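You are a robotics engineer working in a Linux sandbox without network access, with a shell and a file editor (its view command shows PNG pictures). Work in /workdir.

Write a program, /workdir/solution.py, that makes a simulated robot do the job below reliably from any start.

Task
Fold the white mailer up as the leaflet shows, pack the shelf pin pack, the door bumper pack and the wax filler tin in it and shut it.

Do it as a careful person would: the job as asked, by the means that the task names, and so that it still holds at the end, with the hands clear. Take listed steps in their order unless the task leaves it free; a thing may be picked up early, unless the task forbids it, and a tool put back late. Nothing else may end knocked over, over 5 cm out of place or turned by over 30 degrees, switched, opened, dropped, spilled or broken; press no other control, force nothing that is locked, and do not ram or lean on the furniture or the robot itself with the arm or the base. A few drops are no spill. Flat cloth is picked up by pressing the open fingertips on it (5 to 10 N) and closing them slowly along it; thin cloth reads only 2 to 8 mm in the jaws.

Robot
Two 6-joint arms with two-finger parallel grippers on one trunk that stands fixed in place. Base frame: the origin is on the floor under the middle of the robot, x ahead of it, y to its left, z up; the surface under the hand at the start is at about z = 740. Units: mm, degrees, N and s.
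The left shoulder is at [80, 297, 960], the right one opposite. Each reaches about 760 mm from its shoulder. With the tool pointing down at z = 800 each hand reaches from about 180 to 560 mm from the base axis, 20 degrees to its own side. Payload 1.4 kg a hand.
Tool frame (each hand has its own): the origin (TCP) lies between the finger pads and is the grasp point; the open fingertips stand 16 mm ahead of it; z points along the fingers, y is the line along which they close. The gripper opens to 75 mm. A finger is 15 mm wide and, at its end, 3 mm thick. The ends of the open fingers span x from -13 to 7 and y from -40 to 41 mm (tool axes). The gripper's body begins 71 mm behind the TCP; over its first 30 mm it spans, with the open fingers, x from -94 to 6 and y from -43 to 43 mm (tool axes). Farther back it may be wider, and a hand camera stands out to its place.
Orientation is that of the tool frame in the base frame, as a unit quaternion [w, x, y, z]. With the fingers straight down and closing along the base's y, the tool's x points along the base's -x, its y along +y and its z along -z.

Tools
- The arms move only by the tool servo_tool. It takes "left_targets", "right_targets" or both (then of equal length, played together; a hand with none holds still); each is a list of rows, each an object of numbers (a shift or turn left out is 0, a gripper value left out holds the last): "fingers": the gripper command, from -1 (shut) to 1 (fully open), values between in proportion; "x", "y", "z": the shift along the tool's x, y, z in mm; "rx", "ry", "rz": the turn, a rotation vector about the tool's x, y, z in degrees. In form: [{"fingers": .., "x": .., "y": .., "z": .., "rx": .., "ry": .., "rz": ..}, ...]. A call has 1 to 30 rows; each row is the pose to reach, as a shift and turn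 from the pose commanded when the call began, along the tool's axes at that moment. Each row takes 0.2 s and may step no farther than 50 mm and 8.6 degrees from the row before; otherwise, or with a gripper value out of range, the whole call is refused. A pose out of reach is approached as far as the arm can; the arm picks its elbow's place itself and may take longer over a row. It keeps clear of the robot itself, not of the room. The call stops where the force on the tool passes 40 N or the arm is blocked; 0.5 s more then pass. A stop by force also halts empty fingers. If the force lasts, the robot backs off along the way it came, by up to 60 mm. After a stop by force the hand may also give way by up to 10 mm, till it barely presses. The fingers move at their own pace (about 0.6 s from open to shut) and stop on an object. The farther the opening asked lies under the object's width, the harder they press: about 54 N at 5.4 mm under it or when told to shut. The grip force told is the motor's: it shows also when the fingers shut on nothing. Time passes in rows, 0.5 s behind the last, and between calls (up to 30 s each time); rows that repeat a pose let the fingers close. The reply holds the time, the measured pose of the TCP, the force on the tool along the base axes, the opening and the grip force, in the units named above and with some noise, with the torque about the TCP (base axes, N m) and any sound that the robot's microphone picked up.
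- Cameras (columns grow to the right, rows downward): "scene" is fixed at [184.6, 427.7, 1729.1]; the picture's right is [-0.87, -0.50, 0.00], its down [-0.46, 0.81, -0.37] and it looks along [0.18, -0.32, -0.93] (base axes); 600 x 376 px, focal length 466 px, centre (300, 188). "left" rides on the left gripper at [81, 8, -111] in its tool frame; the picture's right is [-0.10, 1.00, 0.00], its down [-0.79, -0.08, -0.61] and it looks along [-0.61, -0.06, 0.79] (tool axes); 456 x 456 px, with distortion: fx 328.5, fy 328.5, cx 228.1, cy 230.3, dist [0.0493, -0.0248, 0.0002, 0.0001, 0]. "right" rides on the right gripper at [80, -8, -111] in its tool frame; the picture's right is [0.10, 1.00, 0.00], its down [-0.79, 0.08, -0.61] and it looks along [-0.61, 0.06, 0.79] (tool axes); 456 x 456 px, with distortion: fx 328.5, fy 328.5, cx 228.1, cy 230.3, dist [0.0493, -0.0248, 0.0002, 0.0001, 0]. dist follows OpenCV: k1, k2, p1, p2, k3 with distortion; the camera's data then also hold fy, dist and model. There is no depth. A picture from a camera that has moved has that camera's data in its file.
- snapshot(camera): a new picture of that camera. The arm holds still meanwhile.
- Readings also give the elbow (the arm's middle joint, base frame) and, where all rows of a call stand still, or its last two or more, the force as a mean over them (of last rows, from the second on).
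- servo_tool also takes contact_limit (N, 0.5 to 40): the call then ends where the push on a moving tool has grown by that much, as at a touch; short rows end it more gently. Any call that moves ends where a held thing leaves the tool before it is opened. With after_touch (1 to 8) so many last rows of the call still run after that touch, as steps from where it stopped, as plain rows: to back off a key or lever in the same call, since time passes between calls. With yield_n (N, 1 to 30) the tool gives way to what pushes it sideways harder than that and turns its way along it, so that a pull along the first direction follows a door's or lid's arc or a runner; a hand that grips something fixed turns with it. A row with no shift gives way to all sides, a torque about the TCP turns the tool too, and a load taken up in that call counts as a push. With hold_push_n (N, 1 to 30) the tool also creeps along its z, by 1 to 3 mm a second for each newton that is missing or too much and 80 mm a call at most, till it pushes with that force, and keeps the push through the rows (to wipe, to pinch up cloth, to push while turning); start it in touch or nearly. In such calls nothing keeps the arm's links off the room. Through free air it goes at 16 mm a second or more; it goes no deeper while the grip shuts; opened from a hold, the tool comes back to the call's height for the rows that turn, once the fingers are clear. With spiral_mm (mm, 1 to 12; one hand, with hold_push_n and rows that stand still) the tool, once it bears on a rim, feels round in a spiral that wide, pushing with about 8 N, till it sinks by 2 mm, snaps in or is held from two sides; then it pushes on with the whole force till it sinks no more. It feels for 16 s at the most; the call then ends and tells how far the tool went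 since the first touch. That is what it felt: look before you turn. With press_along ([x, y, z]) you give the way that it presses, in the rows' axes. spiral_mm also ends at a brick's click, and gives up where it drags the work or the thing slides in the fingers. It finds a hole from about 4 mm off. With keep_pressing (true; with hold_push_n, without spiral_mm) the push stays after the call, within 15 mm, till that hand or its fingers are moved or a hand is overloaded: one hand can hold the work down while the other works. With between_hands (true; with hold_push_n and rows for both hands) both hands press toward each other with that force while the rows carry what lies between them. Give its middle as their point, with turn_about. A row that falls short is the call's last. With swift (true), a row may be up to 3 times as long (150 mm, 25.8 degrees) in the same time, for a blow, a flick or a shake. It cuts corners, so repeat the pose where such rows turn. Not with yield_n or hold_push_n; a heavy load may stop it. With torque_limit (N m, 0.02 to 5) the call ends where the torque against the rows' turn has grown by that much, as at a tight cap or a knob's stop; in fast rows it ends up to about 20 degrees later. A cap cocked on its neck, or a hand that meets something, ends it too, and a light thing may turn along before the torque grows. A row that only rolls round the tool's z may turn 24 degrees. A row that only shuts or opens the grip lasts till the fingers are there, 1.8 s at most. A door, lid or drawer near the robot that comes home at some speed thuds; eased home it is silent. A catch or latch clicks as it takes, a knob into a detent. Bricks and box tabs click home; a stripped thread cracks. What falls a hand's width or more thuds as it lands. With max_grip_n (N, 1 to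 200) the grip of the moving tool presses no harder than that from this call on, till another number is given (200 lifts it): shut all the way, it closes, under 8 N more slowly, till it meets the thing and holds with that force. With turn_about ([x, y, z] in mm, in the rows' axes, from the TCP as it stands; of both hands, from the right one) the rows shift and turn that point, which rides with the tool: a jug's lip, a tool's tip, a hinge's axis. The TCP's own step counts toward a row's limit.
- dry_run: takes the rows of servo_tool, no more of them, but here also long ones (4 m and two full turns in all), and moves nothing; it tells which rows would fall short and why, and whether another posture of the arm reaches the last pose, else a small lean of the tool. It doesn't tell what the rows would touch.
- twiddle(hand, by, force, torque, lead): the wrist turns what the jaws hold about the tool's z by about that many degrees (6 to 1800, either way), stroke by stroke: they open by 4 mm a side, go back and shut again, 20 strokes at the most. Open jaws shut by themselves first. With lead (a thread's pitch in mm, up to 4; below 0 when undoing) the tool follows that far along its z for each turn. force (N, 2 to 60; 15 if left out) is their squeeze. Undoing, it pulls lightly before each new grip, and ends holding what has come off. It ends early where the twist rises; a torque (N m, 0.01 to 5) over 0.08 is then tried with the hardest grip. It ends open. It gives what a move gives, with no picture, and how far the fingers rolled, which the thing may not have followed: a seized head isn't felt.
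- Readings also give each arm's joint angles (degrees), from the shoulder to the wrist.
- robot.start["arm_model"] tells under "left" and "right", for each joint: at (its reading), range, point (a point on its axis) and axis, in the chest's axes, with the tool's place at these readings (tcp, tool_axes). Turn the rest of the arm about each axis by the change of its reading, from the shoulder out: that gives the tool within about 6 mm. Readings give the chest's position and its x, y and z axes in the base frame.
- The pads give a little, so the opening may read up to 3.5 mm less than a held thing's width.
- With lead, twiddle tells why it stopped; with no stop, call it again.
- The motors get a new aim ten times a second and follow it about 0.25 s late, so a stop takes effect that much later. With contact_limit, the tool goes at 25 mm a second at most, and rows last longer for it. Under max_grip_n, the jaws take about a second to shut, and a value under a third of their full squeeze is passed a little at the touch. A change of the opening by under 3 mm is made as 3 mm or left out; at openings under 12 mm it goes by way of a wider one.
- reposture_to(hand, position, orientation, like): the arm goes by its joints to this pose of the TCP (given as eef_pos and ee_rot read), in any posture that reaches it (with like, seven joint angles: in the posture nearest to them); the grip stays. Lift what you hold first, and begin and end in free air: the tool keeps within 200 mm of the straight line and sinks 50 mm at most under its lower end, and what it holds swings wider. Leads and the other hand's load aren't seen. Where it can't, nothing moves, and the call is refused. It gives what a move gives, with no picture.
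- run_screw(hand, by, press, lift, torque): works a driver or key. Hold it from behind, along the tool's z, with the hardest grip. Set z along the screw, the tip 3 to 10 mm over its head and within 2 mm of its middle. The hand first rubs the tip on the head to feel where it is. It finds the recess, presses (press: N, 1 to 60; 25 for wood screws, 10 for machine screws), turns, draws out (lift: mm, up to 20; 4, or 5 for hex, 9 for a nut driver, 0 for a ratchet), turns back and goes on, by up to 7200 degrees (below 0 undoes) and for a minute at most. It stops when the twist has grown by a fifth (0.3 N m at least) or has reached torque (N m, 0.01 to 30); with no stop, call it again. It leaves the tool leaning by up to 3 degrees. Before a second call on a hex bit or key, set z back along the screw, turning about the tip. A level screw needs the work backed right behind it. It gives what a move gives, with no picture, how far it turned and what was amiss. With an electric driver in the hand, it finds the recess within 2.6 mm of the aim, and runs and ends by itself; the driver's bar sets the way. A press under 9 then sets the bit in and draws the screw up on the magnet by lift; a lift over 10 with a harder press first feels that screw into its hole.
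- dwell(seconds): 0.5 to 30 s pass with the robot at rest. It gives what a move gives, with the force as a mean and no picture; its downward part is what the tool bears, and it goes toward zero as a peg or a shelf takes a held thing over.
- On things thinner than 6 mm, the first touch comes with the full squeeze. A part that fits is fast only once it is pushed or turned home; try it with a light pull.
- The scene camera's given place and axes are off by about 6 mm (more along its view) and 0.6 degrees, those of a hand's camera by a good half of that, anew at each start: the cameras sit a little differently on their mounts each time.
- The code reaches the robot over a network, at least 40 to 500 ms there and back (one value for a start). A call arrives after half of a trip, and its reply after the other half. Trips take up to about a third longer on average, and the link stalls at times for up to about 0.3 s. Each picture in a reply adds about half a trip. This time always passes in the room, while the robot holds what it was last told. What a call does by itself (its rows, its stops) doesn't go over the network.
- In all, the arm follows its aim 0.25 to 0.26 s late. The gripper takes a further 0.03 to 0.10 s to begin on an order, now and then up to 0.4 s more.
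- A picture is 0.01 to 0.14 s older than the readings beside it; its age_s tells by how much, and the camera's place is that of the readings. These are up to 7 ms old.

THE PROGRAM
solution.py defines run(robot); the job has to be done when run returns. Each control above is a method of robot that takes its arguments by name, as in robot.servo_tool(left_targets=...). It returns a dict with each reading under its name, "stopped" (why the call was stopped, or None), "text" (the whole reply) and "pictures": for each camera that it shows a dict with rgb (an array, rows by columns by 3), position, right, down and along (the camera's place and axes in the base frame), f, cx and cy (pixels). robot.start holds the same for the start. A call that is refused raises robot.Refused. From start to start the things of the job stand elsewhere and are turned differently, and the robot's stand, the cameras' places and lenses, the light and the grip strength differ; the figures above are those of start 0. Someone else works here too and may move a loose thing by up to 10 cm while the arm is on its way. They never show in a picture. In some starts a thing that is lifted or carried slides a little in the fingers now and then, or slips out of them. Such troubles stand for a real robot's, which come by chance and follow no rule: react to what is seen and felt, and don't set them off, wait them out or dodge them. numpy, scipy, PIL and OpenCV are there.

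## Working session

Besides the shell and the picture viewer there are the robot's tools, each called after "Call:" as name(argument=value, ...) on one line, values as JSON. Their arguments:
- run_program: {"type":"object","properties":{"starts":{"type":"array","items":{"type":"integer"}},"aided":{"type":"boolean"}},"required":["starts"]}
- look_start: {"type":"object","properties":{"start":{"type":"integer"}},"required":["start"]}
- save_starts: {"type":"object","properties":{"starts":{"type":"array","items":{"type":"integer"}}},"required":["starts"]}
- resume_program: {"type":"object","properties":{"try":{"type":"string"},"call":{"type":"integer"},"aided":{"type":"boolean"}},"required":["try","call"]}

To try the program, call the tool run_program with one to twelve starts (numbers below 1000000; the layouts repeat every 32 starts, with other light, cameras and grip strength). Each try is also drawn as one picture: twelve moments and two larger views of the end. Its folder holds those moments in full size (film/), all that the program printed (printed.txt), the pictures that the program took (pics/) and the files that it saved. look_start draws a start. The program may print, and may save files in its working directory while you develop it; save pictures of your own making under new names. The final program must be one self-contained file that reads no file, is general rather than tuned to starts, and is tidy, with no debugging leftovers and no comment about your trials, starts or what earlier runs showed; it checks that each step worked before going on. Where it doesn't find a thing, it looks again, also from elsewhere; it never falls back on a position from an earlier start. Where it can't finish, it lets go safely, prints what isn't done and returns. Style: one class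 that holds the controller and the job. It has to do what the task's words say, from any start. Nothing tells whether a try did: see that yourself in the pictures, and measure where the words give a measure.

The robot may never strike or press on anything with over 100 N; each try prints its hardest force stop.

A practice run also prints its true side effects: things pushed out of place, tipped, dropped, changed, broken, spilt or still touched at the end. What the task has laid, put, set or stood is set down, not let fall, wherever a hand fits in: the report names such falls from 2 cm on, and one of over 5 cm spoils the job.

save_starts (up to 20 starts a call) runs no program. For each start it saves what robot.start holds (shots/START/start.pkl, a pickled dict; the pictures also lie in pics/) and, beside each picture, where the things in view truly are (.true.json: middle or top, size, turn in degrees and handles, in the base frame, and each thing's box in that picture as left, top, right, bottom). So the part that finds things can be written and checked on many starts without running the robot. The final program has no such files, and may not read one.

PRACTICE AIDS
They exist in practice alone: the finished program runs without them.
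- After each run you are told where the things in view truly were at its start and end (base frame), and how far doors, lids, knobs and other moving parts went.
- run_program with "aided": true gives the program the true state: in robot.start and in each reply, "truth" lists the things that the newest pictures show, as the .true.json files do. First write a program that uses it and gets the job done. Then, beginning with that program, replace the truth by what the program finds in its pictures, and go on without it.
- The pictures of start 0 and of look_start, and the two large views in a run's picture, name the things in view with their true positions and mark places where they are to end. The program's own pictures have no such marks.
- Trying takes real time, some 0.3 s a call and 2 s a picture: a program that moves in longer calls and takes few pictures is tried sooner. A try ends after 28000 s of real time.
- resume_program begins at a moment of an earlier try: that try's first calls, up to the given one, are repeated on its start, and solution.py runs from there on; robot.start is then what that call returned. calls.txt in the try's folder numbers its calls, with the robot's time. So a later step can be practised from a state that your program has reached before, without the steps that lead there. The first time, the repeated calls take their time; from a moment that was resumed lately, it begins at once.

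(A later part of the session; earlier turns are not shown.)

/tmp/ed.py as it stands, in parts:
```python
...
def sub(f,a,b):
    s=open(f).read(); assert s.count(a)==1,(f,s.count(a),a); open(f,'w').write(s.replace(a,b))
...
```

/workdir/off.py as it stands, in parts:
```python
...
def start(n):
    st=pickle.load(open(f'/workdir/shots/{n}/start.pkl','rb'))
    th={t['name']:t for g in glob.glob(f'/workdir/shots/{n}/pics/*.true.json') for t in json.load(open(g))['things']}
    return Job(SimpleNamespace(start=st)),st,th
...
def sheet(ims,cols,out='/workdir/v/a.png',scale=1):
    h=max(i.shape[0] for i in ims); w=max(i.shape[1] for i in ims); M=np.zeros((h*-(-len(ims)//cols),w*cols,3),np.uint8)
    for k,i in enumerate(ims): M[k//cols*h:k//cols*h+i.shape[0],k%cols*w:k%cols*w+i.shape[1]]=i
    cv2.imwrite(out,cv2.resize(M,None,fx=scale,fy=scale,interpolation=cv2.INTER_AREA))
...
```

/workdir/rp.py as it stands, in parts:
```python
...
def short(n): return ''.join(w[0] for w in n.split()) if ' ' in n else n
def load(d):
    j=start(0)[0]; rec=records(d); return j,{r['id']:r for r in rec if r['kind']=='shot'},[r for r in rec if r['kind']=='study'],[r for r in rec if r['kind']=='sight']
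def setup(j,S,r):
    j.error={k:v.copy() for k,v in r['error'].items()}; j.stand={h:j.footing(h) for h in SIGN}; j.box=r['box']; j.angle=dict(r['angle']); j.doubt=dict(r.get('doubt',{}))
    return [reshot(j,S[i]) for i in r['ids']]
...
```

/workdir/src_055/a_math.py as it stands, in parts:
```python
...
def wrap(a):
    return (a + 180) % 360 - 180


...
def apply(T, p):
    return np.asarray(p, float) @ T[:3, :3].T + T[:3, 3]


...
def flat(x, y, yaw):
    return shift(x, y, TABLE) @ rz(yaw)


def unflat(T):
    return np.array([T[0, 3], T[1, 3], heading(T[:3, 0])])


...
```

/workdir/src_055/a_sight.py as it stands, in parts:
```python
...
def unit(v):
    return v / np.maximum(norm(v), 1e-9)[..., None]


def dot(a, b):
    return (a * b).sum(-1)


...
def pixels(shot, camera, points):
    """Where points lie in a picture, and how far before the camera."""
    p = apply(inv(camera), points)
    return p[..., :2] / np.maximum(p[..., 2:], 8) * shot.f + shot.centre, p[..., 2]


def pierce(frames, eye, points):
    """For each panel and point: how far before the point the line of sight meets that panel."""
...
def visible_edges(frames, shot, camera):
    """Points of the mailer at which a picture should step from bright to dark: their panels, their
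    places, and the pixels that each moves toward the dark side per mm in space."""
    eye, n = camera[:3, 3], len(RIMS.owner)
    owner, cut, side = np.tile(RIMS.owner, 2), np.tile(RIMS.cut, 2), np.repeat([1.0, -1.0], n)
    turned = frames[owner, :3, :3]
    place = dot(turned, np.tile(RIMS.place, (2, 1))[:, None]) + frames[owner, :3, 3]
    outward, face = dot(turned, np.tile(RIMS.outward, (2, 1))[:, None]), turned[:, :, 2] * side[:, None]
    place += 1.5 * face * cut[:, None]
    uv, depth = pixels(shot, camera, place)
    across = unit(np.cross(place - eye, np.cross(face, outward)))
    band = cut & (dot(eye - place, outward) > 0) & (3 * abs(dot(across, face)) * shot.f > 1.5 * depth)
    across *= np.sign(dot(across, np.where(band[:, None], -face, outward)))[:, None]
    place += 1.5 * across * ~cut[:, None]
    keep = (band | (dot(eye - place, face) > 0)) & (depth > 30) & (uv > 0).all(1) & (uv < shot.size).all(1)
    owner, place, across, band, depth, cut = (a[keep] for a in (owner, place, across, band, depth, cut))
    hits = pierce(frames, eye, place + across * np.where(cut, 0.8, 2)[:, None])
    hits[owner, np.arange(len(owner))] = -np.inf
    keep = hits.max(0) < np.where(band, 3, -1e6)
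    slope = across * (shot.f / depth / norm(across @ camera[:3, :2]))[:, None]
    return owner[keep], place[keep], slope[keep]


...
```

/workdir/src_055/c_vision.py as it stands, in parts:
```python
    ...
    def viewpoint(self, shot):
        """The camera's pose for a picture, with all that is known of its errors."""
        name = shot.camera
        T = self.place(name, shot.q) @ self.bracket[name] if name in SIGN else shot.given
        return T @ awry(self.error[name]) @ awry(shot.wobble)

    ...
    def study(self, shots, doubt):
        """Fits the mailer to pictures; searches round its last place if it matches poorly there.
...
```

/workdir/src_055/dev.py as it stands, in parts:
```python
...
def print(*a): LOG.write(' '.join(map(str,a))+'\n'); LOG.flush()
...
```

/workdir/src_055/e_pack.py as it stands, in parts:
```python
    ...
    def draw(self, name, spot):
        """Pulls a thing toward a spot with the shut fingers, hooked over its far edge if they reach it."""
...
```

```bash
cd /workdir; cat > t50.py <<'E'
from rp import *
ims=[]
for d in '140 144 146 155'.split():
  j,S,T,_=load('055_start'+d)
  for r in [r for r in T if r['who'] in('step_pack','pack')][:2]:
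        shots=setup(j,S,r); e0=unflat(j.box)-r['B'][:3]-r['bias']; j.box=flat(*(r['B'][:3]+r['bias']))
        j.doubt.update(lid=3,tuck=3); j.angle['lid']=-1.5
        if r['who']=='pack': ims.append(draw(j,shots[0],3,'true'))
        sh=j.study(shots,5)
        print(d,r['who'],r['B'],e0,'->',unflat(j.box)-r['B'][:3]-r['bias'],round(sh,2),j.angle['lid'],j.angle['tuck'],shots[0].wobble)
        if r['who']=='pack':
            ims.append(draw(j,shots[0],3,'fit'))
            c=(pixels(shots[0],j.viewpoint(shots[0]),apply(j.box,(0,30,60)))[0]*3).astype(int)
            ims[-2:]=[i[max(0,c[1]-230):c[1]+230,c[0]-230:c[0]+230] for i in ims[-2:]]
sheet(ims,4)
E
python3 t50.py
```

```text
140 step_pack (375.0, 133.0, -85.0, 0) [13.9  0.7 -0. ] -> [ 7.  -0.2 -0.1] 0.76 0.4430372691564533 0.0 [-0.5 -0.8 -4.4  0.  -0.  -0. ]
140 pack (375.0, 133.0, -85.0, 0) [ 9.6  0.8 -0.8] -> [ 5.6 -0.1 -0.1] 0.83 -1.5 0.0 [ 0.4 -0.1 -4.5  0.   0.  -0. ]
144 step_pack (384.0, 133.0, -88.0, 0) [-1.6 -0.1 -0.4] -> [11.4  1.  -0.6] 0.62 3.2994383142555446 0.0 [ 0.4  0.1 -4.1 -0.   0.  -0. ]
144 pack (384.0, 133.0, -88.0, 0) [ 7.7  0.2 -0.1] -> [10.4  1.5 -0.6] 0.68 -1.5 0.0 [-0.3  0.5 -4.3 -0.  -0.  -0. ]
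146 step_pack (374.0, 123.0, -88.0, 0) [12.4 -0.5 -1.3] -> [ 3.8  0.1 -0.2] 0.65 0.521602591708239 0.0 [-0.2 -0.9 -2.8  0.  -0.  -0. ]
146 pack (374.0, 123.0, -88.0, 0) [ 6.2  1.  -0.6] -> [ 3.   0.6 -0.2] 0.7 -1.5 0.0 [ 0.2 -0.1 -3.1 -0.   0.  -0. ]
155 step_pack (393.0, 136.0, -88.0, 0) [-1.9  3.8  1.4] -> [10.9  3.3 -0.2] 0.62 -1.5 0.0 [-0.4  0.6 -4.5 -0.  -0.  -0. ]
155 pack (393.0, 136.0, -88.0, 0) [8.  3.8 1.8] -> [10.8  3.1  0. ] 0.73 -1.5 0.0 [-0.1  0.6 -4.6 -0.  -0.  -0. ]
```

View /workdir/v/a.png

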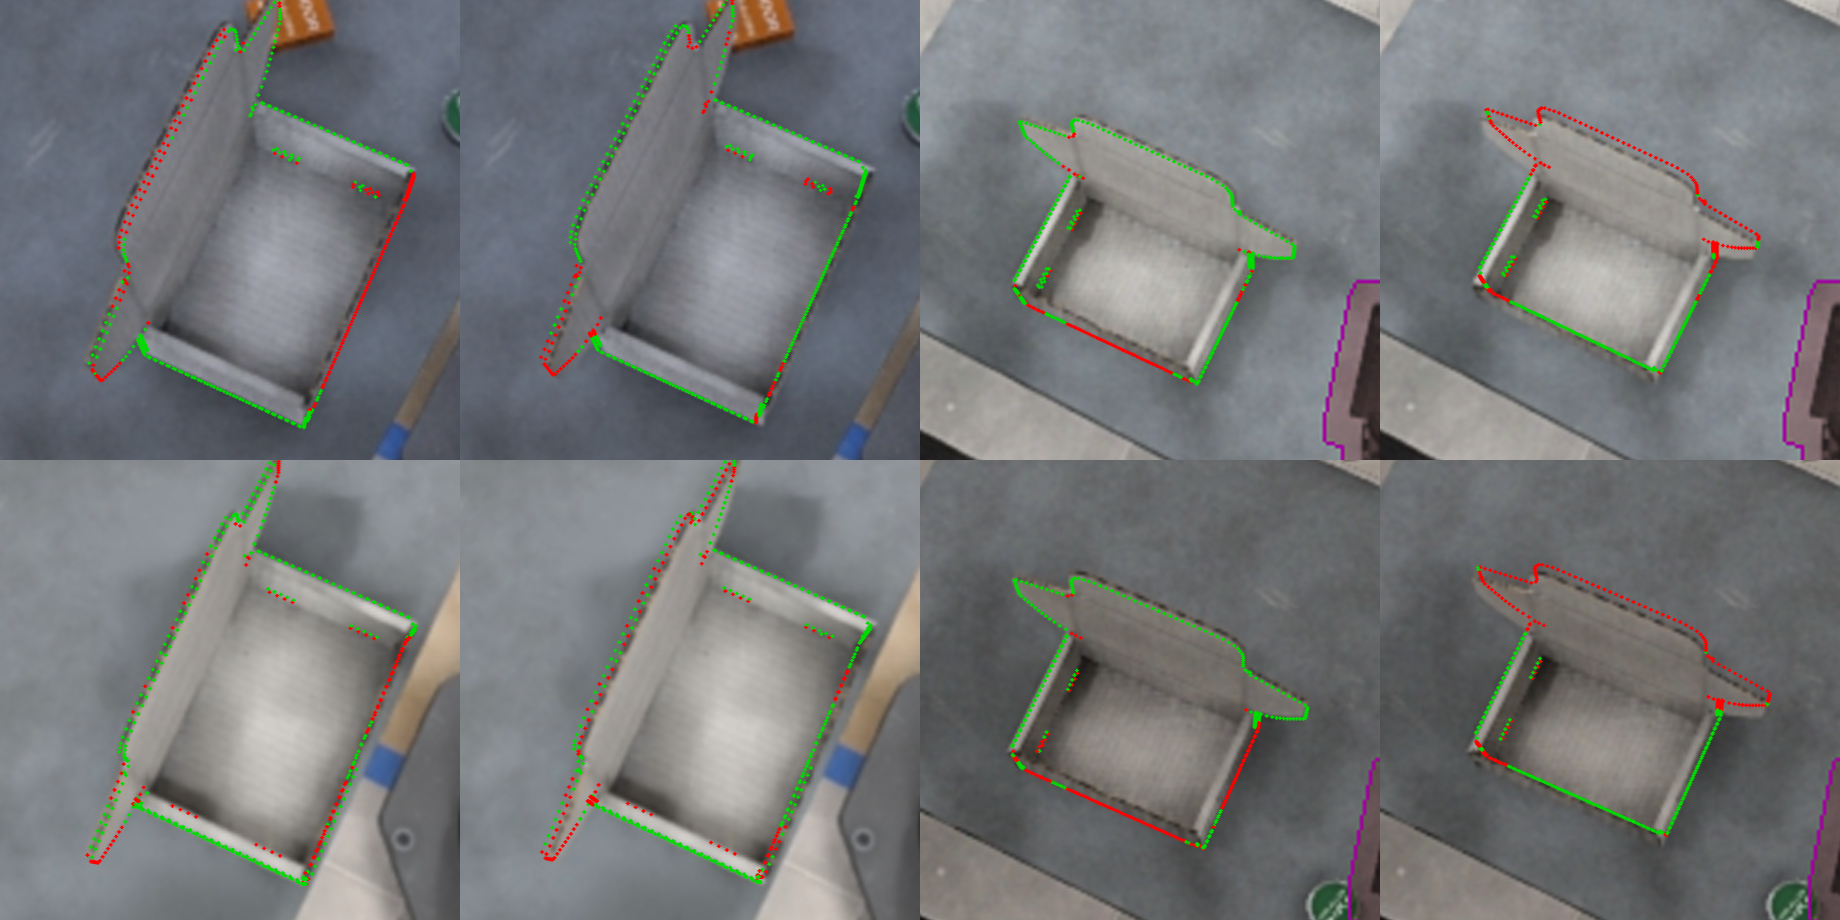

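```bash
cd /workdir; cat ed.py; cat > e1.py <<'E'
from ed import *
S='src/a_sight.py'
sub(S,"""    band = cut & (dot(eye - place, outward) > 0) & (3 * abs(dot(across, face)) * shot.f > 1.5 * depth)
    across *= np.sign(dot(across, np.where(band[:, None], -face, outward)))[:, None]
    place += 1.5 * across * ~cut[:, None]
    keep = (band | (dot(eye - place, face) > 0)) & (depth > 30) & (uv > 0).all(1) & (uv < shot.size).all(1)
    owner, place, across, band, depth, cut = (a[keep] for a in (owner, place, across, band, depth, cut))
    hits = pierce(frames, eye, place + across * np.where(cut, 0.8, 2)[:, None])
    hits[owner, np.arange(len(owner))] = -np.inf
    keep = hits.max(0) < np.where(band, 3, -1e6)
""","""    dark = cut * (dot(eye - place, outward) > 0) * 3 * abs(dot(across, face)) * shot.f / np.maximum(depth, 1)
    facing = dot(eye - place, face) > 0
    band = dark > np.where(facing, 1.5, 0.6)            # the dark cut face shows; a narrow one only before other card
    across *= np.sign(dot(across, np.where(band[:, None], -face, outward)))[:, None]
    place += 1.5 * across * ~cut[:, None]
    keep = (band | facing) & (depth > 30) & (uv > 0).all(1) & (uv < shot.size).all(1)
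    owner, place, across, band, dark, depth, cut = (a[keep] for a in (owner, place, across, band, dark, depth, cut))
    hits = pierce(frames, eye, place + across * np.where(cut, 0.8, 2)[:, None])
    hits[owner, np.arange(len(owner))] = -np.inf
    nearest = hits.max(0)
    keep = np.where(band, (nearest < 3) & ((dark > 1.5) | (nearest > -1e6)), nearest < -1e6)
""")
E
python3 e1.py; python3 t50.py
```

```text
A,B,C,D,E,F,V=['/workdir/src/'+x for x in('a_math.py','b_motion.py','c_vision.py','d_steps.py','e_pack.py','f_lid.py','dev.py')]
def sub(f,a,b):
    s=open(f).read(); assert s.count(a)==1,(f,s.count(a),a); open(f,'w').write(s.replace(a,b))
def cut(f,a,b,new):
    s=open(f).read(); assert s.count(a)==1,(f,a); i=s.index(a); k=s.index(b,i) if b else len(s); open(f,'w').write(s[:i]+new+s[k:])
140 step_pack (375.0, 133.0, -85.0, 0) [13.9  0.7 -0. ] -> [ 6.6 -0.4 -0. ] 0.75 0.38400639350079735 0.0 [-0.4 -0.8 -4.4  0.   0.  -0. ]
140 pack (375.0, 133.0, -85.0, 0) [ 9.6  0.8 -0.8] -> [ 5.4 -0.1 -0.1] 0.8 -1.5 0.0 [ 0.4 -0.1 -4.5  0.   0.  -0. ]
144 step_pack (384.0, 133.0, -88.0, 0) [-1.6 -0.1 -0.4] -> [ 2.5 -2.  -0.5] 0.68 -1.6689839038714438 0.0 [ 2.2 -0.3 -2.6  0.   0.  -0. ]
144 pack (384.0, 133.0, -88.0, 0) [ 7.7  0.2 -0.1] -> [ 1.   0.9 -0.5] 0.76 -1.5 0.0 [ 0.  -0.2 -3.5  0.   0.  -0. ]
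146 step_pack (374.0, 123.0, -88.0, 0) [12.4 -0.5 -1.3] -> [ 3.8  0.1 -0.2] 0.65 0.5111802974160988 0.0 [-0.2 -0.9 -2.8  0.  -0.  -0. ]
146 pack (374.0, 123.0, -88.0, 0) [ 6.2  1.  -0.6] -> [ 3.   0.6 -0.2] 0.71 -1.5 0.0 [ 0.2 -0.1 -3.1 -0.   0.  -0. ]
155 step_pack (393.0, 136.0, -88.0, 0) [-1.9  3.8  1.4] -> [10.8  3.1  0.1] 0.62 -1.5 0.0 [-0.6  0.7 -3.4 -0.  -0.  -0. ]
155 pack (393.0, 136.0, -88.0, 0) [8.  3.8 1.8] -> [10.9  2.8  0.3] 0.69 -1.5 0.0 [-0.2  0.7 -3.7 -0.  -0.  -0. ]
```

View /workdir/v/a.png

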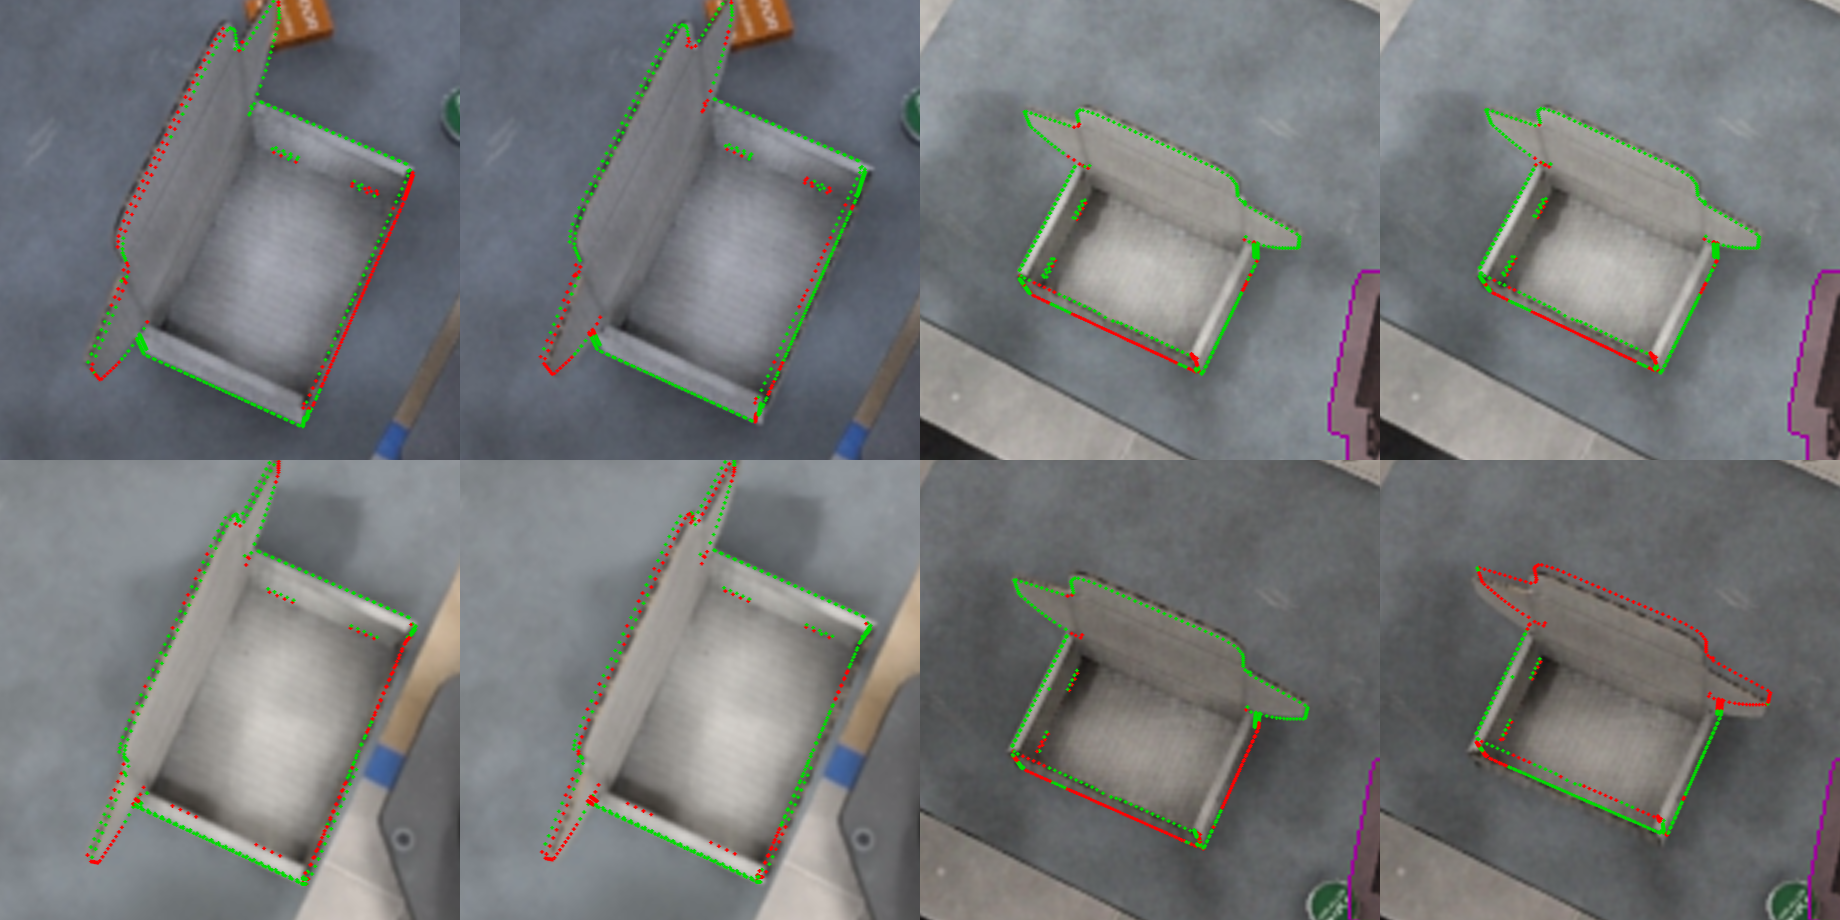

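```bash
cd /workdir; cat > e1.py <<'E'
from ed import *
S='src/a_sight.py'
sub(S,"""    facing = dot(eye - place, face) > 0
""","""    facing = dot(unit(eye - place), face) > np.where(cut, 0, np.where(owner, 0.22, 1))     # creases show less well
""")
E
python3 e1.py; python3 t50.py; (python3 t55.py "{'lid':3,'tuck':3,'back':2}" 140 144 146 155 159 > /tmp/a1.txt 2>/dev/null &  python3 t55.py "{'lid':3,'tuck':3,'back':2}" 143 147 151 153 157 > /tmp/a2.txt 2>/dev/null; wait); cat /tmp/a1.txt; echo; cat /tmp/a2.txt
```

```text
140 step_pack (375.0, 133.0, -85.0, 0) [13.9  0.7 -0. ] -> [ 2.4 -1.7  0.1] 0.71 -1.9882166107107955 0.0 [-0.1 -1.6 -3.3  0.   0.  -0. ]
140 pack (375.0, 133.0, -85.0, 0) [ 9.6  0.8 -0.8] -> [ 1.3 -0.3  0.1] 0.79 -1.5 0.0 [ 0.1 -0.2 -3.5  0.   0.  -0. ]
144 step_pack (384.0, 133.0, -88.0, 0) [-1.6 -0.1 -0.4] -> [ 2.1 -2.5 -0.4] 0.76 -1.5202523071788465 0.0 [ 2.  -0.1 -0.4  0.   0.  -0. ]
144 pack (384.0, 133.0, -88.0, 0) [ 7.7  0.2 -0.1] -> [ 0.7  0.2 -0.4] 0.86 -1.5 0.0 [-0.  -0.  -0.9  0.  -0.   0. ]
146 step_pack (374.0, 123.0, -88.0, 0) [12.4 -0.5 -1.3] -> [ 0.6 -0.9 -0.3] 0.64 -1.0354517827812906 0.0 [ 0.3 -1.2 -0.8  0.   0.  -0. ]
146 pack (374.0, 123.0, -88.0, 0) [ 6.2  1.  -0.6] -> [ 0.3  0.6 -0.2] 0.7 -1.5 0.0 [ 0.  -0.1 -1.1  0.   0.  -0. ]
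155 step_pack (393.0, 136.0, -88.0, 0) [-1.9  3.8  1.4] -> [1.5 0.  0.2] 0.7 -1.2380592623915325 0.0 [ 1.1  0.3 -0.5 -0.   0.   0. ]
155 pack (393.0, 136.0, -88.0, 0) [8.  3.8 1.8] -> [1.1 1.6 0.2] 0.85 -1.5 0.0 [ 0.1  0.1 -1.1  0.  -0.   0. ]
left_side  step_left_side  share 0.78 min 0.54 err 1.7 max 2.5 yaw 0.5 lid nan nan tuck nan
left_side  lift_side       share 0.82 min 0.79 err 1.9 max 2.6 yaw 0.4 lid -0.3 0.5 tuck nan
left_side  roll_side       share 0.65 min 0.64 err 2.8 max 3.5 yaw 0.8 lid -0.2 0.5 tuck nan
right_side lift_side       share 0.81 min 0.79 err 1.3 max 2.1 yaw 0.6 lid -0.2 0.4 tuck nan
right_side roll_side       share 0.69 min 0.60 err 0.8 max 3.0 yaw 0.5 lid 1.5 2.7 tuck nan
pack       step_pack       share 0.71 min 0.64 err 1.6 max 3.7 yaw 0.4 lid nan nan tuck nan
pack       pack            share 0.82 min 0.66 err 1.7 max 2.7 yaw 0.5 lid 0.5 0.5 tuck nan
wings      take_wall       share 0.69 min 0.46 err 0.9 max 2.8 yaw 1.1 lid 0.9 1.5 tuck 1.7
wings      step_wings      share 0.70 min 0.58 err 0.9 max 3.4 yaw 0.8 lid 0.5 1.0 tuck 1.9
wings      pin             share 0.61 min 0.57 err 1.9 max 3.8 yaw 0.6 lid 0.2 0.8 tuck nan
wings      fold_wing       share 0.68 min 0.51 err 2.6 max 6.7 yaw 2.7 lid -0.2 1.4 tuck 1.8
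tuck       step_tuck       share 0.64 min 0.58 err 1.7 max 2.9 yaw 0.7 lid 0.3 3.3 tuck 0.3
right_side recover         share 0.92 min 0.82 err 1.1 max 2.6 yaw 0.1 lid -0.4 0.8 tuck 0.3
right_side take_wall       share 0.82 min 0.82 err 1.2 max 1.2 yaw 0.0 lid -0.1 0.1 tuck 0.3

left_side  step_left_side  share 0.79 min 0.56 err 1.6 max 2.0 yaw 0.6 lid nan nan tuck nan
left_side  lift_side       share 0.81 min 0.74 err 1.2 max 3.5 yaw 0.3 lid -0.2 0.5 tuck nan
left_side  roll_side       share 0.67 min 0.61 err 2.0 max 2.3 yaw 0.4 lid -0.1 0.5 tuck nan
right_side lift_side       share 0.81 min 0.70 err 1.1 max 1.9 yaw 0.7 lid -0.3 0.7 tuck nan
right_side roll_side       share 0.70 min 0.65 err 1.8 max 2.3 yaw 0.7 lid 1.5 1.9 tuck nan
pack       step_pack       share 0.72 min 0.64 err 4.2 max 5.6 yaw 0.9 lid -0.2 0.2 tuck nan
pack       pack            share 0.81 min 0.57 err 3.7 max 7.3 yaw 1.4 lid 1.4 3.9 tuck 0.1
wings      take_wall       share 0.67 min 0.58 err 2.4 max 3.9 yaw 1.9 lid -0.3 4.5 tuck 2.8
wings      step_wings      share 0.72 min 0.61 err 1.5 max 3.0 yaw 0.5 lid -0.8 4.5 tuck 2.8
wings      pin             share 0.66 min 0.54 err 2.3 max 3.4 yaw 1.1 lid -2.2 4.5 tuck nan
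wings      fold_wing       share 0.69 min 0.54 err 2.4 max 6.2 yaw 1.5 lid -1.2 4.5 tuck 2.6
tuck       step_tuck       share 0.69 min 0.55 err 1.6 max 3.1 yaw 0.7 lid -0.5 2.1 tuck 0.6
```

```bash
cd /workdir; cat > t50.py <<'E'
from rp import *
ims=[]
for d,ns in (('144',(505,479)),('155',(484,527)),('151',(505,)),('143',(312,))):
  j,S,T,_=load('055_start'+d)
  for r in [r for r in T if r['ids'][-1][0] in ns]:
        shots=setup(j,S,r)
        for k in('lid','tuck'): j.doubt.setdefault(k,3)
        sh=j.study(shots,r['arg'])
        print(d,r['who'],unflat(j.box)-r['B'][:3]-r['bias'],round(sh,2),{short(k):(round(j.angle[k]),round(v)) for k,v in r['truth'].items() if abs(v-j.angle[k])>1.5})
        c=(pixels(shots[0],j.viewpoint(shots[0]),apply(j.box,(0,30,60)))[0]*2).astype(int)
        ims+=[draw(j,shots[0],2)[max(0,c[1]-228):c[1]+228,c[0]-228:c[0]+228],draw(j,shots[1],1,d+str(shots[1].id))]
sheet(ims,4,scale=.9)
E
python3 t50.py
```

```text
144 step_wings [-0.4  0.5 -0.5] 0.58 {}
144 take_wall [ 0.5 -0.2  0.5] 0.47 {}
155 fold_wing [ 1.7 -0.3 -0.3] 0.64 {'lt': (80, 84), 'li': (100, 95), 'rt': (80, 77)}
155 fold_wing [ 2.9  1.8 -1.4] 0.67 {'lt': (80, 83), 'rt': (80, 77), 'ri': (100, 102)}
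151 pin [0.7 1.6 0.4] 0.62 {'rt': (80, 78)}
143 step_left_side [1.5 0.9 0.6] 0.56 {'back': (88, 92)}
```

View /workdir/v/a.png

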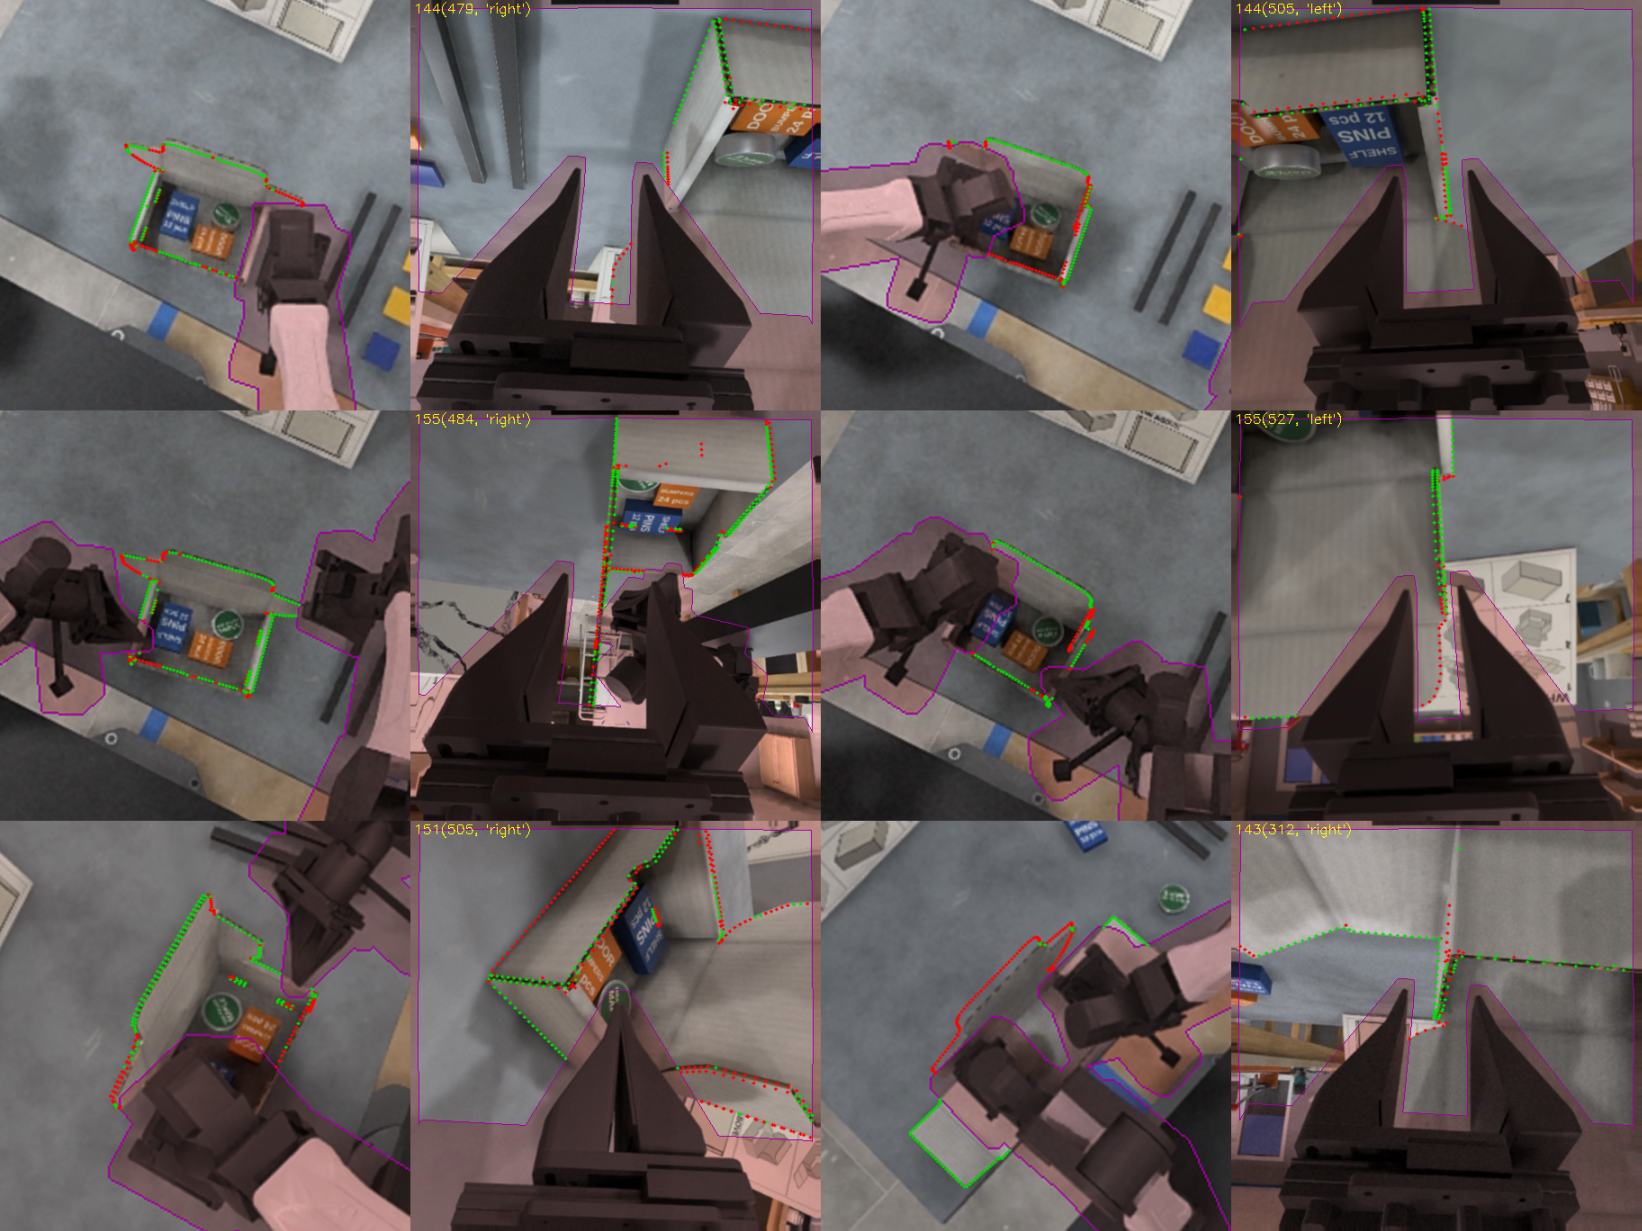

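```bash
cd /workdir; cat > reg.py <<'E'
# regression over all recorded looks: reg.py RUN start...
from rp import *
import re
from collections import defaultdict
for d in sys.argv[2:]:
    d=f'{sys.argv[1]}_start{d}'; j,S,T,_=load(d); out=[]
    for r in T:
        if r['bias'] is None: continue
        shots=setup(j,S,r)
        if r['angle']['back']>80:
            if r['angle']['lid']<80:
                for k in('lid','tuck'): j.doubt.setdefault(k,3)
            if r['angle']['right outer']<90: j.doubt.setdefault('back',2)
        try: sh=j.study(shots,r['arg'])
        except Trouble: sh=0
        e=unflat(j.box)-r['B'][:3]-r['bias']; e[2]=wrap(e[2]); o=''
        if abs(e).max()>4 or sh<0.5 or r['who']=='step_lid': o+=f' {sh:.2f} e{e}'
        for k in r['doubt']:
            dd=j.angle[k]-r['truth'].get(k,np.nan)
            if abs(dd)>max(3.5,j.doubt[k]): o+=f' {short(k)}={j.angle[k]:.0f}({dd:+.0f}~{j.doubt[k]:.0f})'
        if o: print(d,r['ids'][-1][0],r['who'],o,flush=True)
E
(python3 reg.py 055 140 143 144 146 147 > /tmp/a1.txt 2>&1 & python3 reg.py 055 151 153 155 157 159 >/tmp/a2.txt 2>&1; wait); cat /tmp/a1.txt /tmp/a2.txt; grep -n "step_lid\|pressed" runs/054_start*/log.txt | cut -c1-150
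```

```text
055_start140 586 step_lid  0.78 e[-0.9 -2.7  0.6]
055_start143 388 step_pack  0.74 e[ 4.2 -0.4  0.9]
055_start143 495 fold_wing  0.53 e[6.2 2.2 1. ]
055_start143 566 step_lid  0.67 e[ 0.8 -0.6  0.9]
055_start144 312 step_left_side  back=88(-4~4)
055_start144 505 take_wall  0.47 e[ 0.5 -0.2  0.5]
055_start144 571 step_lid  0.77 e[2.1 9.7 0.5]
055_start146 500 fold_wing  0.65 e[ 6.7  3.8 -0.2]
055_start146 534 fold_wing  lw=85(-4~2)
055_start146 571 step_lid  0.64 e[-0.8 -0.8  0.3]
055_start147 416 step_pack  0.70 e[ 6.   0.5 -0.4]
055_start147 458 pack  0.81 e[4.8 0.9 0.3]
055_start147 484 pack  0.82 e[4.9 1.1 0.4]
055_start147 505 pack  0.74 e[ 5.3  0.7 -0.4]
055_start147 619 step_lid  0.75 e[ 1.1  8.1 -0. ]
055_start151 560 step_lid  0.74 e[-0.8 -1.7 -0.1]
055_start153 397 step_pack  0.64 e[ 5.6  1.3 -0.6]
055_start153 409 pack  0.81 e[ 6.4  1.7 -1.1]
055_start153 430 pack  0.59 e[ 5.9  1.  -1.3]
055_start153 451 pack  0.59 e[ 6.8  1.4 -1.4]
055_start153 499 take_wall  lid=-5(-4~2)
055_start153 507 step_wings  lid=-5(-4~2)
055_start153 510 pin  lid=-5(-4~2)
055_start153 519 fold_wing  lid=-5(-4~2)
055_start153 565 step_lid  0.74 e[ 0.1 -2.2  0.7]
055_start155 119 step_carry  rfe=-6(+14~2)
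055_start155 493 fold_wing  0.52 e[ 4.1  3.4 -0.3]
055_start155 518 fold_wing  0.67 e[2.4 5.6 0. ]
055_start155 564 step_lid  0.70 e[ 3.3 12.6 -0.1]
055_start157 593 fold_wing  0.69 e[ 0.9  5.  -0.3]
055_start157 639 step_lid  0.81 e[ 1.2 -0.2  0.8]
055_start159 385 roll_side  rbe=92(+4~2)
055_start159 631 step_lid  0.80 e[ 1.  -1.5  0.3]
runs/054_start101/log.txt:199:[603] pressed l [-9 -42 65] e[-4 2 -9] F[-1 -2 15] g58.3/0 lid:91 tuck:88
runs/054_start101/log.txt:200:[607] look step_lid 0.80 e[ 1.5 -2.3  0.2] lid=82(-9~2) ri=100(+3~0) 
runs/054_start101/log.txt:201:  [608] TROUBLE the lid does not stay shut @ step_lid:1726
runs/054_start101/log.txt:210:[637] look step_lid 0.79 e[7.5 1.7 0.2] front=86(-3~2) back=97(+6~2) ri=100(+3~0) rw=43(-46~2) lw=78(-11~2) 
runs/054_start101/log.txt:212:[640] pressed l [1 -55 59] e[1 3 4] F[0 -1 16] g58.1/0
runs/054_start101/log.txt:213:[644] look step_lid 0.79 e[12.8 -4.   0.5] front=85(-4~2) back=97(+6~2) lid=90(-1~6) ri=100(+3~0) lw=78(-11~2) 
runs/054_start101/log.txt:214:[647] look step_lid 0.82 e[10.8 -4.4  0.6] lid=88(-4~2) ri=100(+3~0) rw=43(-47~2) lw=78(-11~2) 
runs/054_start102/log.txt:188:[582] pressed l [-8 -52 64] e[-9 -9 -12] F[1 0 13] g58.0/0 lid:91 tuck:88
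runs/054_start102/log.txt:189:[586] look step_lid 0.77 e[ 4.2 -2.4  0.3] lid=79(-13~2) 
runs/054_start102/log.txt:190:  [587] TROUBLE the lid does not stay shut @ step_lid:1726
runs/054_start102/log.txt:200:  [614] TROUBLE stopped in row 17 (left hand): the force on the tool passed its limit at 40 N (the readings are from aft
runs/054_start102/log.txt:209:[647] look step_lid 0.78 e[17.4  0.1 -0.4] front=76(-13~2) back=103(+13~2) tuck=84(-4~2) rw=47(-42~2) lt=80(+3~0) lw=79(
runs/054_start102/log.txt:211:[650] pressed l [11 -54 51] e[11 9 11] F[2 1 12] g58.4/3
runs/054_start102/log.txt:212:[654] look step_lid 0.71 e[26.3 -5.8  0.3] front=76(-14~2) back=103(+13~2) lid=90(-1~6) lt=80(+3~0) lw=79(-11~2) 
runs/054_start102/log.txt:213:[657] look step_lid 0.79 e[26.3 -7.9  0.4] front=78(-12~2) back=103(+12~2) lid=90(-1~6) rw=47(-42~2) lt=80(+3~0) lw=79(-
runs/054_start102/log.txt:214:[660] look step_lid 0.73 e[23.4 -7.1  0.5] front=78(-12~2) back=100(+9~2) lid=90(-1~6) rw=47(-42~2) lt=80(+3~0) lw=79(-1
runs/054_start102/log.txt:215:[663] look step_lid 0.83 e[13.4 -6.2  0.3] back=100(+9~2) lid=90(-1~6) rw=47(-42~2) lt=80(+3~0) lw=79(-11~2) 
runs/054_start102/log.txt:216:[666] look step_lid 0.81 e[12.5 -6.9  0.1] lid=80(-12~2) lt=80(+3~0) lw=79(-11~2) 
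runs/054_start102/log.txt:217:  [667] TROUBLE the lid does not stay shut @ step_lid:1726
runs/054_start102/log.txt:220:  File step_lid:1726 < attempt:1765 < run:1890
runs/054_start105/log.txt:212:[631] pressed l [-8 -44 64] e[-9 -2 -11] F[0 -2 13] g58.7/0 lid:91 tuck:88
runs/054_start105/log.txt:213:[635] look step_lid 0.78 lid=85(-6~2) 
runs/054_start107/log.txt:189:[564] pressed l [-34 -80 38] e[-39 -40 -39] F[0 1 0] g56.4/0 B(421,21,-99,0) lid:77 tuck:58
runs/054_start107/log.txt:190:[568] look step_lid 0.70 lid=90(+46~6) tuck=89(+35~2) lw=92(+3~2)  B(444,2,-93,0) lid:44 tuck:54
runs/054_start107/log.txt:191:[571] look step_lid 0.66 e[ 3.3 -0.8  0.3] lid=90(+46~6) tuck=89(+35~2) lw=92(+3~2) 
runs/054_start107/log.txt:192:[574] look step_lid 0.58 e[3.4 0.4 0.2] lid=90(+46~6) tuck=89(+35~2) lw=92(+3~2) 
runs/054_start107/log.txt:193:[577] look step_lid 0.60 e[ 4.7  1.3 -0. ] lid=90(+46~6) tuck=89(+35~2) lw=92(+3~2) 
runs/054_start107/log.txt:194:[580] look step_lid 0.58 lid=90(+46~6) tuck=89(+35~2) lw=92(+3~2) 
runs/054_start107/log.txt:195:  [580] TROUBLE the lid flap is not to be seen @ measure:783 step_lid:1723
runs/054_start107/log.txt:212:[630] pressed l [3 -49 67] e[-8 -8 -17] F[1 -1 11] g57.8/0 lid:87 tuck:40
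runs/054_start107/log.txt:213:[634] look step_lid 0.42 e[-2.   2.8  1.1] lid=90(+36~6) tuck=88(+45~2) rw=60(-29~2)  B(464,-2,-98,0) front:91 lid:54 tu
runs/054_start107/log.txt:214:[637] look step_lid 0.63 e[-12.1   0.5   0.8] back=78(-13~2) lid=90(+36~6) tuck=88(+45~2) rw=60(-29~2)  back:91
runs/054_start107/log.txt:215:[640] look step_lid 0.55 e[-10.2   5.7   1.4] back=78(-13~2) lid=90(+36~6) tuck=88(+45~2) rw=60(-29~2) 
runs/054_start107/log.txt:216:[643] look step_lid 0.47 e[-12.6   2.3   0.4] back=78(-13~2) lid=90(+36~6) tuck=88(+45~2) rw=60(-29~2) 
runs/054_start107/log.txt:217:[646] look step_lid 0.45 e[-12.    4.9   0.6] back=78(-13~2) lid=90(+36~6) tuck=88(+45~2) rw=60(-29~2) 
runs/054_start107/log.txt:218:  [646] TROUBLE the lid flap is not to be seen @ measure:783 step_lid:1723
runs/054_start107/log.txt:227:[679] look step_lid 0.83 e[-13.1   2.4   0.9] back=80(-11~2) lid=65(+11~2) rw=60(-29~20) lw=73(-15~2) 
runs/054_start107/log.txt:229:[682] pressed l [0 -41 74] e[0 -3 -13] F[0 0 10] g57.4/0 lid:87
runs/054_start107/log.txt:230:[686] look step_lid 0.39 e[-13.1   2.5   0.4] lid=90(+36~6) tuck=88(+45~2) rw=60(-29~20) lw=73(-15~2)  B(457,2,-98,0) li
runs/054_start107/log.txt:231:[689] look step_lid 0.60 e[-16.3   1.1   0.7] back=80(-11~2) lid=90(+36~6) tuck=88(+45~2) rw=60(-29~20) lw=73(-15~2) 
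runs/054_start107/log.txt:232:[692] look step_lid 0.59 e[-12.4   1.    1.4] back=80(-11~2) lid=90(+36~6) tuck=88(+45~2) rw=60(-29~20) lw=73(-15~2) 
runs/054_start107/log.txt:233:[695] look step_lid 0.47 e[-14.    2.3   0.3] back=80(-11~2) lid=90(+36~6) tuck=88(+45~2) rw=60(-29~20) lw=73(-15~2) 
runs/054_start107/log.txt:234:[698] look step_lid 0.49 e[-13.3   4.8   0.4] back=80(-11~2) lid=90(+36~6) tuck=88(+45~2) rw=60(-29~20) lw=73(-15~2) 
runs/054_start107/log.txt:235:  [698] TROUBLE the lid flap is not to be seen @ measure:783 step_lid:1723
runs/054_start107/log.txt:238:  File measure:783 < step_lid:1723 < attempt:1765 < run:1890
runs/054_start110/log.txt:230:[736] pressed l [-9 -48 62] e[-7 -5 -9] F[-1 -1 14] g57.6/0 lid:91 tuck:88
runs/054_start110/log.txt:231:[740] look step_lid 0.81 e[ 1.1 -2.   0. ] lid=84(-7~2) rw=86(-3~2) 
runs/054_start110/log.txt:232:  [741] TROUBLE the lid does not stay shut @ step_lid:1726
runs/054_start110/log.txt:239:[764] look step_lid 0.81 e[ 6.9  1.4 -0.2] front=85(-4~2) back=98(+7~2) tuck=85(-4~2) rw=45(-44~2) lw=77(-12~2) 
runs/054_start110/log.txt:241:[767] pressed l [4 -59 56] e[4 0 4] F[0 -1 14] g58.4/1
runs/054_start110/log.txt:242:[771] look step_lid 0.79 e[13.8 -3.   0.7] front=84(-5~2) back=98(+7~2) lid=93(+2~2) rw=45(-44~2) lw=77(-12~2) 
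runs/054_start113/log.txt:205:[640] pressed l [-9 -47 62] e[-11 -2 -7] F[-1 -3 15] g57.7/0
runs/054_start113/log.txt:206:[644] look step_lid 0.74 e[ 1.2 -2.8  0.4] lid=84(-7~2) 
runs/054_start113/log.txt:207:  [645] TROUBLE the lid does not stay shut @ step_lid:1726
runs/054_start113/log.txt:214:[668] look step_lid 0.79 e[ 6.2 -3.   0.4] front=86(-4~2) back=98(+7~2) rw=45(-45~2) lw=77(-12~2) 
runs/054_start113/log.txt:216:[671] pressed l [3 -51 56] e[3 8 5] F[0 1 12] g58.1/2
runs/054_start113/log.txt:217:[675] look step_lid 0.77 e[16.8 -6.9  1.9] front=84(-5~2) back=98(+8~2) lid=96(+5~2) lw=77(-12~2) 
runs/054_start118/log.txt:195:[571] pressed l [-5 -41 62] e[-10 2 -12] F[0 0 13] g56.3/0 lid:91 tuck:88
runs/054_start118/log.txt:196:[575] look step_lid 0.79 e[ 2.  -0.6  0.3] lid=84(-7~2) 
runs/054_start118/log.txt:197:  [576] TROUBLE the lid does not stay shut @ step_lid:1726
runs/054_start118/log.txt:204:[599] look step_lid 0.85 e[6.6 2.9 0.2] front=85(-4~2) back=98(+7~2) rw=44(-45~2) lw=77(-12~2) 
runs/054_start118/log.txt:206:[602] pressed l [1 -55 57] e[1 4 5] F[-1 -2 16] g57.7/0
runs/054_start118/log.txt:207:[606] look step_lid 0.80 e[13.5 -0.4  1.4] front=84(-5~2) back=98(+8~2) lid=93(+1~2) 
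runs/054_start122/log.txt:193:[573] pressed l [-7 -49 62] e[-12 -8 -16] F[1 0 11] g57.8/0 lid:91 tuck:89
runs/054_start122/log.txt:194:[577] look step_lid 0.83 e[ 1.8 -3.1  0.3] lid=82(-9~2) lw=93(+3~2)  B(399,41,-97,0)
runs/054_start122/log.txt:195:  [578] TROUBLE the lid does not stay shut @ step_lid:1726
runs/054_start122/log.txt:204:[607] look step_lid 0.86 tuck=85(-4~2) rw=46(-43~2) lw=77(-12~2) 
runs/054_start122/log.txt:206:[610] pressed l [-2 -58 59] e[-2 -3 -2] F[0 0 11] g58.5/1
runs/054_start122/log.txt:207:[614] look step_lid 0.83 lid=90(-1~6) rw=46(-43~2) lw=77(-12~2) 
runs/054_start122/log.txt:208:[617] look step_lid 0.86 lid=90(-1~6) rw=46(-43~2) lw=77(-12~2) 
runs/054_start122/log.txt:209:[620] look step_lid 0.91 lid=95(+4~2) tuck=83(-5~2) rw=46(-43~2) lw=77(-12~2) 
runs/054_start123/log.txt:179:[561] pressed l [-6 -50 64] e[-9 -9 -8] F[0 -1 16] g56.4/0
runs/054_start123/log.txt:180:[565] look step_lid 0.74 lid=93(+1~2) rw=76(-13~2) 
runs/054_start125/log.txt:404:[1083] pressed l [-31 -81 36] e[-37 -41 -42] F[0 -1 2] g58.7/0 tuck:67
runs/054_start125/log.txt:405:  [1087] TROUBLE the mailer is not to be seen @ study:763 study:1856 look:745 measure:776 step_lid:1723
runs/054_start125/log.txt:412:[1117] look step_lid 0.77 back=94(+4~2) lid=91(+44~2) tuck=88(+27~2) rw=88(-2~20) lt=80(-6~0) lw=90(+0~20)  B(515,-8,-93
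runs/054_start125/log.txt:413:[1121] look step_lid 0.43 e[-31.4   0.3  -0.2] lid=91(+10~2) tuck=88(+27~2) rw=88(-2~20) lt=80(-6~0) lw=90(+0~20)  B(547
runs/054_start125/log.txt:415:[1124] pressed l [-30 -100 5] e[-30 -44 -54] F[0 -1 2] g57.8/0 lid:77 tuck:67
runs/054_start125/log.txt:416:[1128] look step_lid 0.64 e[ -0.  -19.7   0.5] back=94(+4~2) lid=90(+46~6) tuck=88(+28~2) rw=88(+0~20)? lt=80(-6~0) lw=9
runs/054_start125/log.txt:417:[1131] look step_lid 0.48 e[ -1.1 -26.4   2.2] back=94(+4~2) lid=90(+48~6) tuck=88(+28~2) rw=88(-2~20) lt=80(-6~0) li=10
runs/054_start125/log.txt:418:[1134] look step_lid 0.47 e[  1.  -23.9   0.1] back=94(+4~2) lid=90(+48~6) tuck=88(+29~2) rw=88(-2~20) lt=80(-6~0) lw=90
runs/054_start125/log.txt:419:[1137] look step_lid 0.46 e[  3.5 -12.5   1. ] back=93(+3~2) lid=90(+48~6) tuck=88(+28~2) rw=88(-2~20) lt=80(-6~0) li=10
runs/054_start125/log.txt:420:[1140] look step_lid 0.65 lid=90(+48~6) tuck=88(+28~2) rw=37(-53~2) lt=80(-6~0) li=100(+6~0) lw=90(+0~20) 
runs/054_start125/log.txt:421:  [1140] TROUBLE the lid flap is not to be seen @ measure:783 step_lid:1723
runs/054_start125/log.txt:431:  [1173] TROUBLE the left hand cannot reach [627. -24. 890.] @ solve:412 travel:567 approach:792 step_lid:1713
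runs/054_start125/log.txt:434:  File solve:412 < travel:567 < approach:792 < step_lid:1713 < attempt:1765 < run:1890
runs/054_start99/log.txt:188:[565] pressed l [-11 -49 62] e[-12 -6 -13] F[1 0 13] g58.2/0 lid:91 tuck:88
runs/054_start99/log.txt:189:[569] look step_lid 0.77 e[ 3.9 -2.3  0. ] lid=83(-9~2) lt=80(-3~0) li=100(+4~0) 
runs/054_start99/log.txt:190:  [570] TROUBLE the lid does not stay shut @ step_lid:1726
runs/054_start99/log.txt:199:[599] look step_lid 0.81 e[ 2.7  0.2 -0.6] lid=100(+8~2) tuck=85(-3~2) rw=41(-49~2) lt=80(-3~0) li=100(+4~0) lw=78(-11~2)
runs/054_start99/log.txt:201:[602] pressed l [1 -51 59] e[1 5 -1] F[3 0 9] g58.2/2
runs/054_start99/log.txt:202:[606] look step_lid 0.82 e[ 9.5 -6.2  0.6] lid=90(-1~6) rw=41(-49~2) lt=80(-3~0) li=100(+4~0) lw=78(-11~2) 
runs/054_start99/log.txt:203:[609] look step_lid 0.82 e[16.8 -9.1  0.6] front=83(-6~2) back=98(+7~2) lid=90(-1~6) rw=42(-48~2) lt=80(-3~0) li=100(+4~0
runs/054_start99/log.txt:204:[612] look step_lid 0.77 e[14.4 -8.6  1.1] front=86(-3~2) back=95(+4~2) lid=90(-1~6) rw=42(-48~2) lt=80(-3~0) li=100(+4~0
runs/054_start99/log.txt:205:[615] look step_lid 0.82 e[10.7 -7.6  0.5] lid=89(-2~2) rw=42(-48~2) lt=80(-3~0) li=100(+4~0) lw=78(-11~2) 
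```

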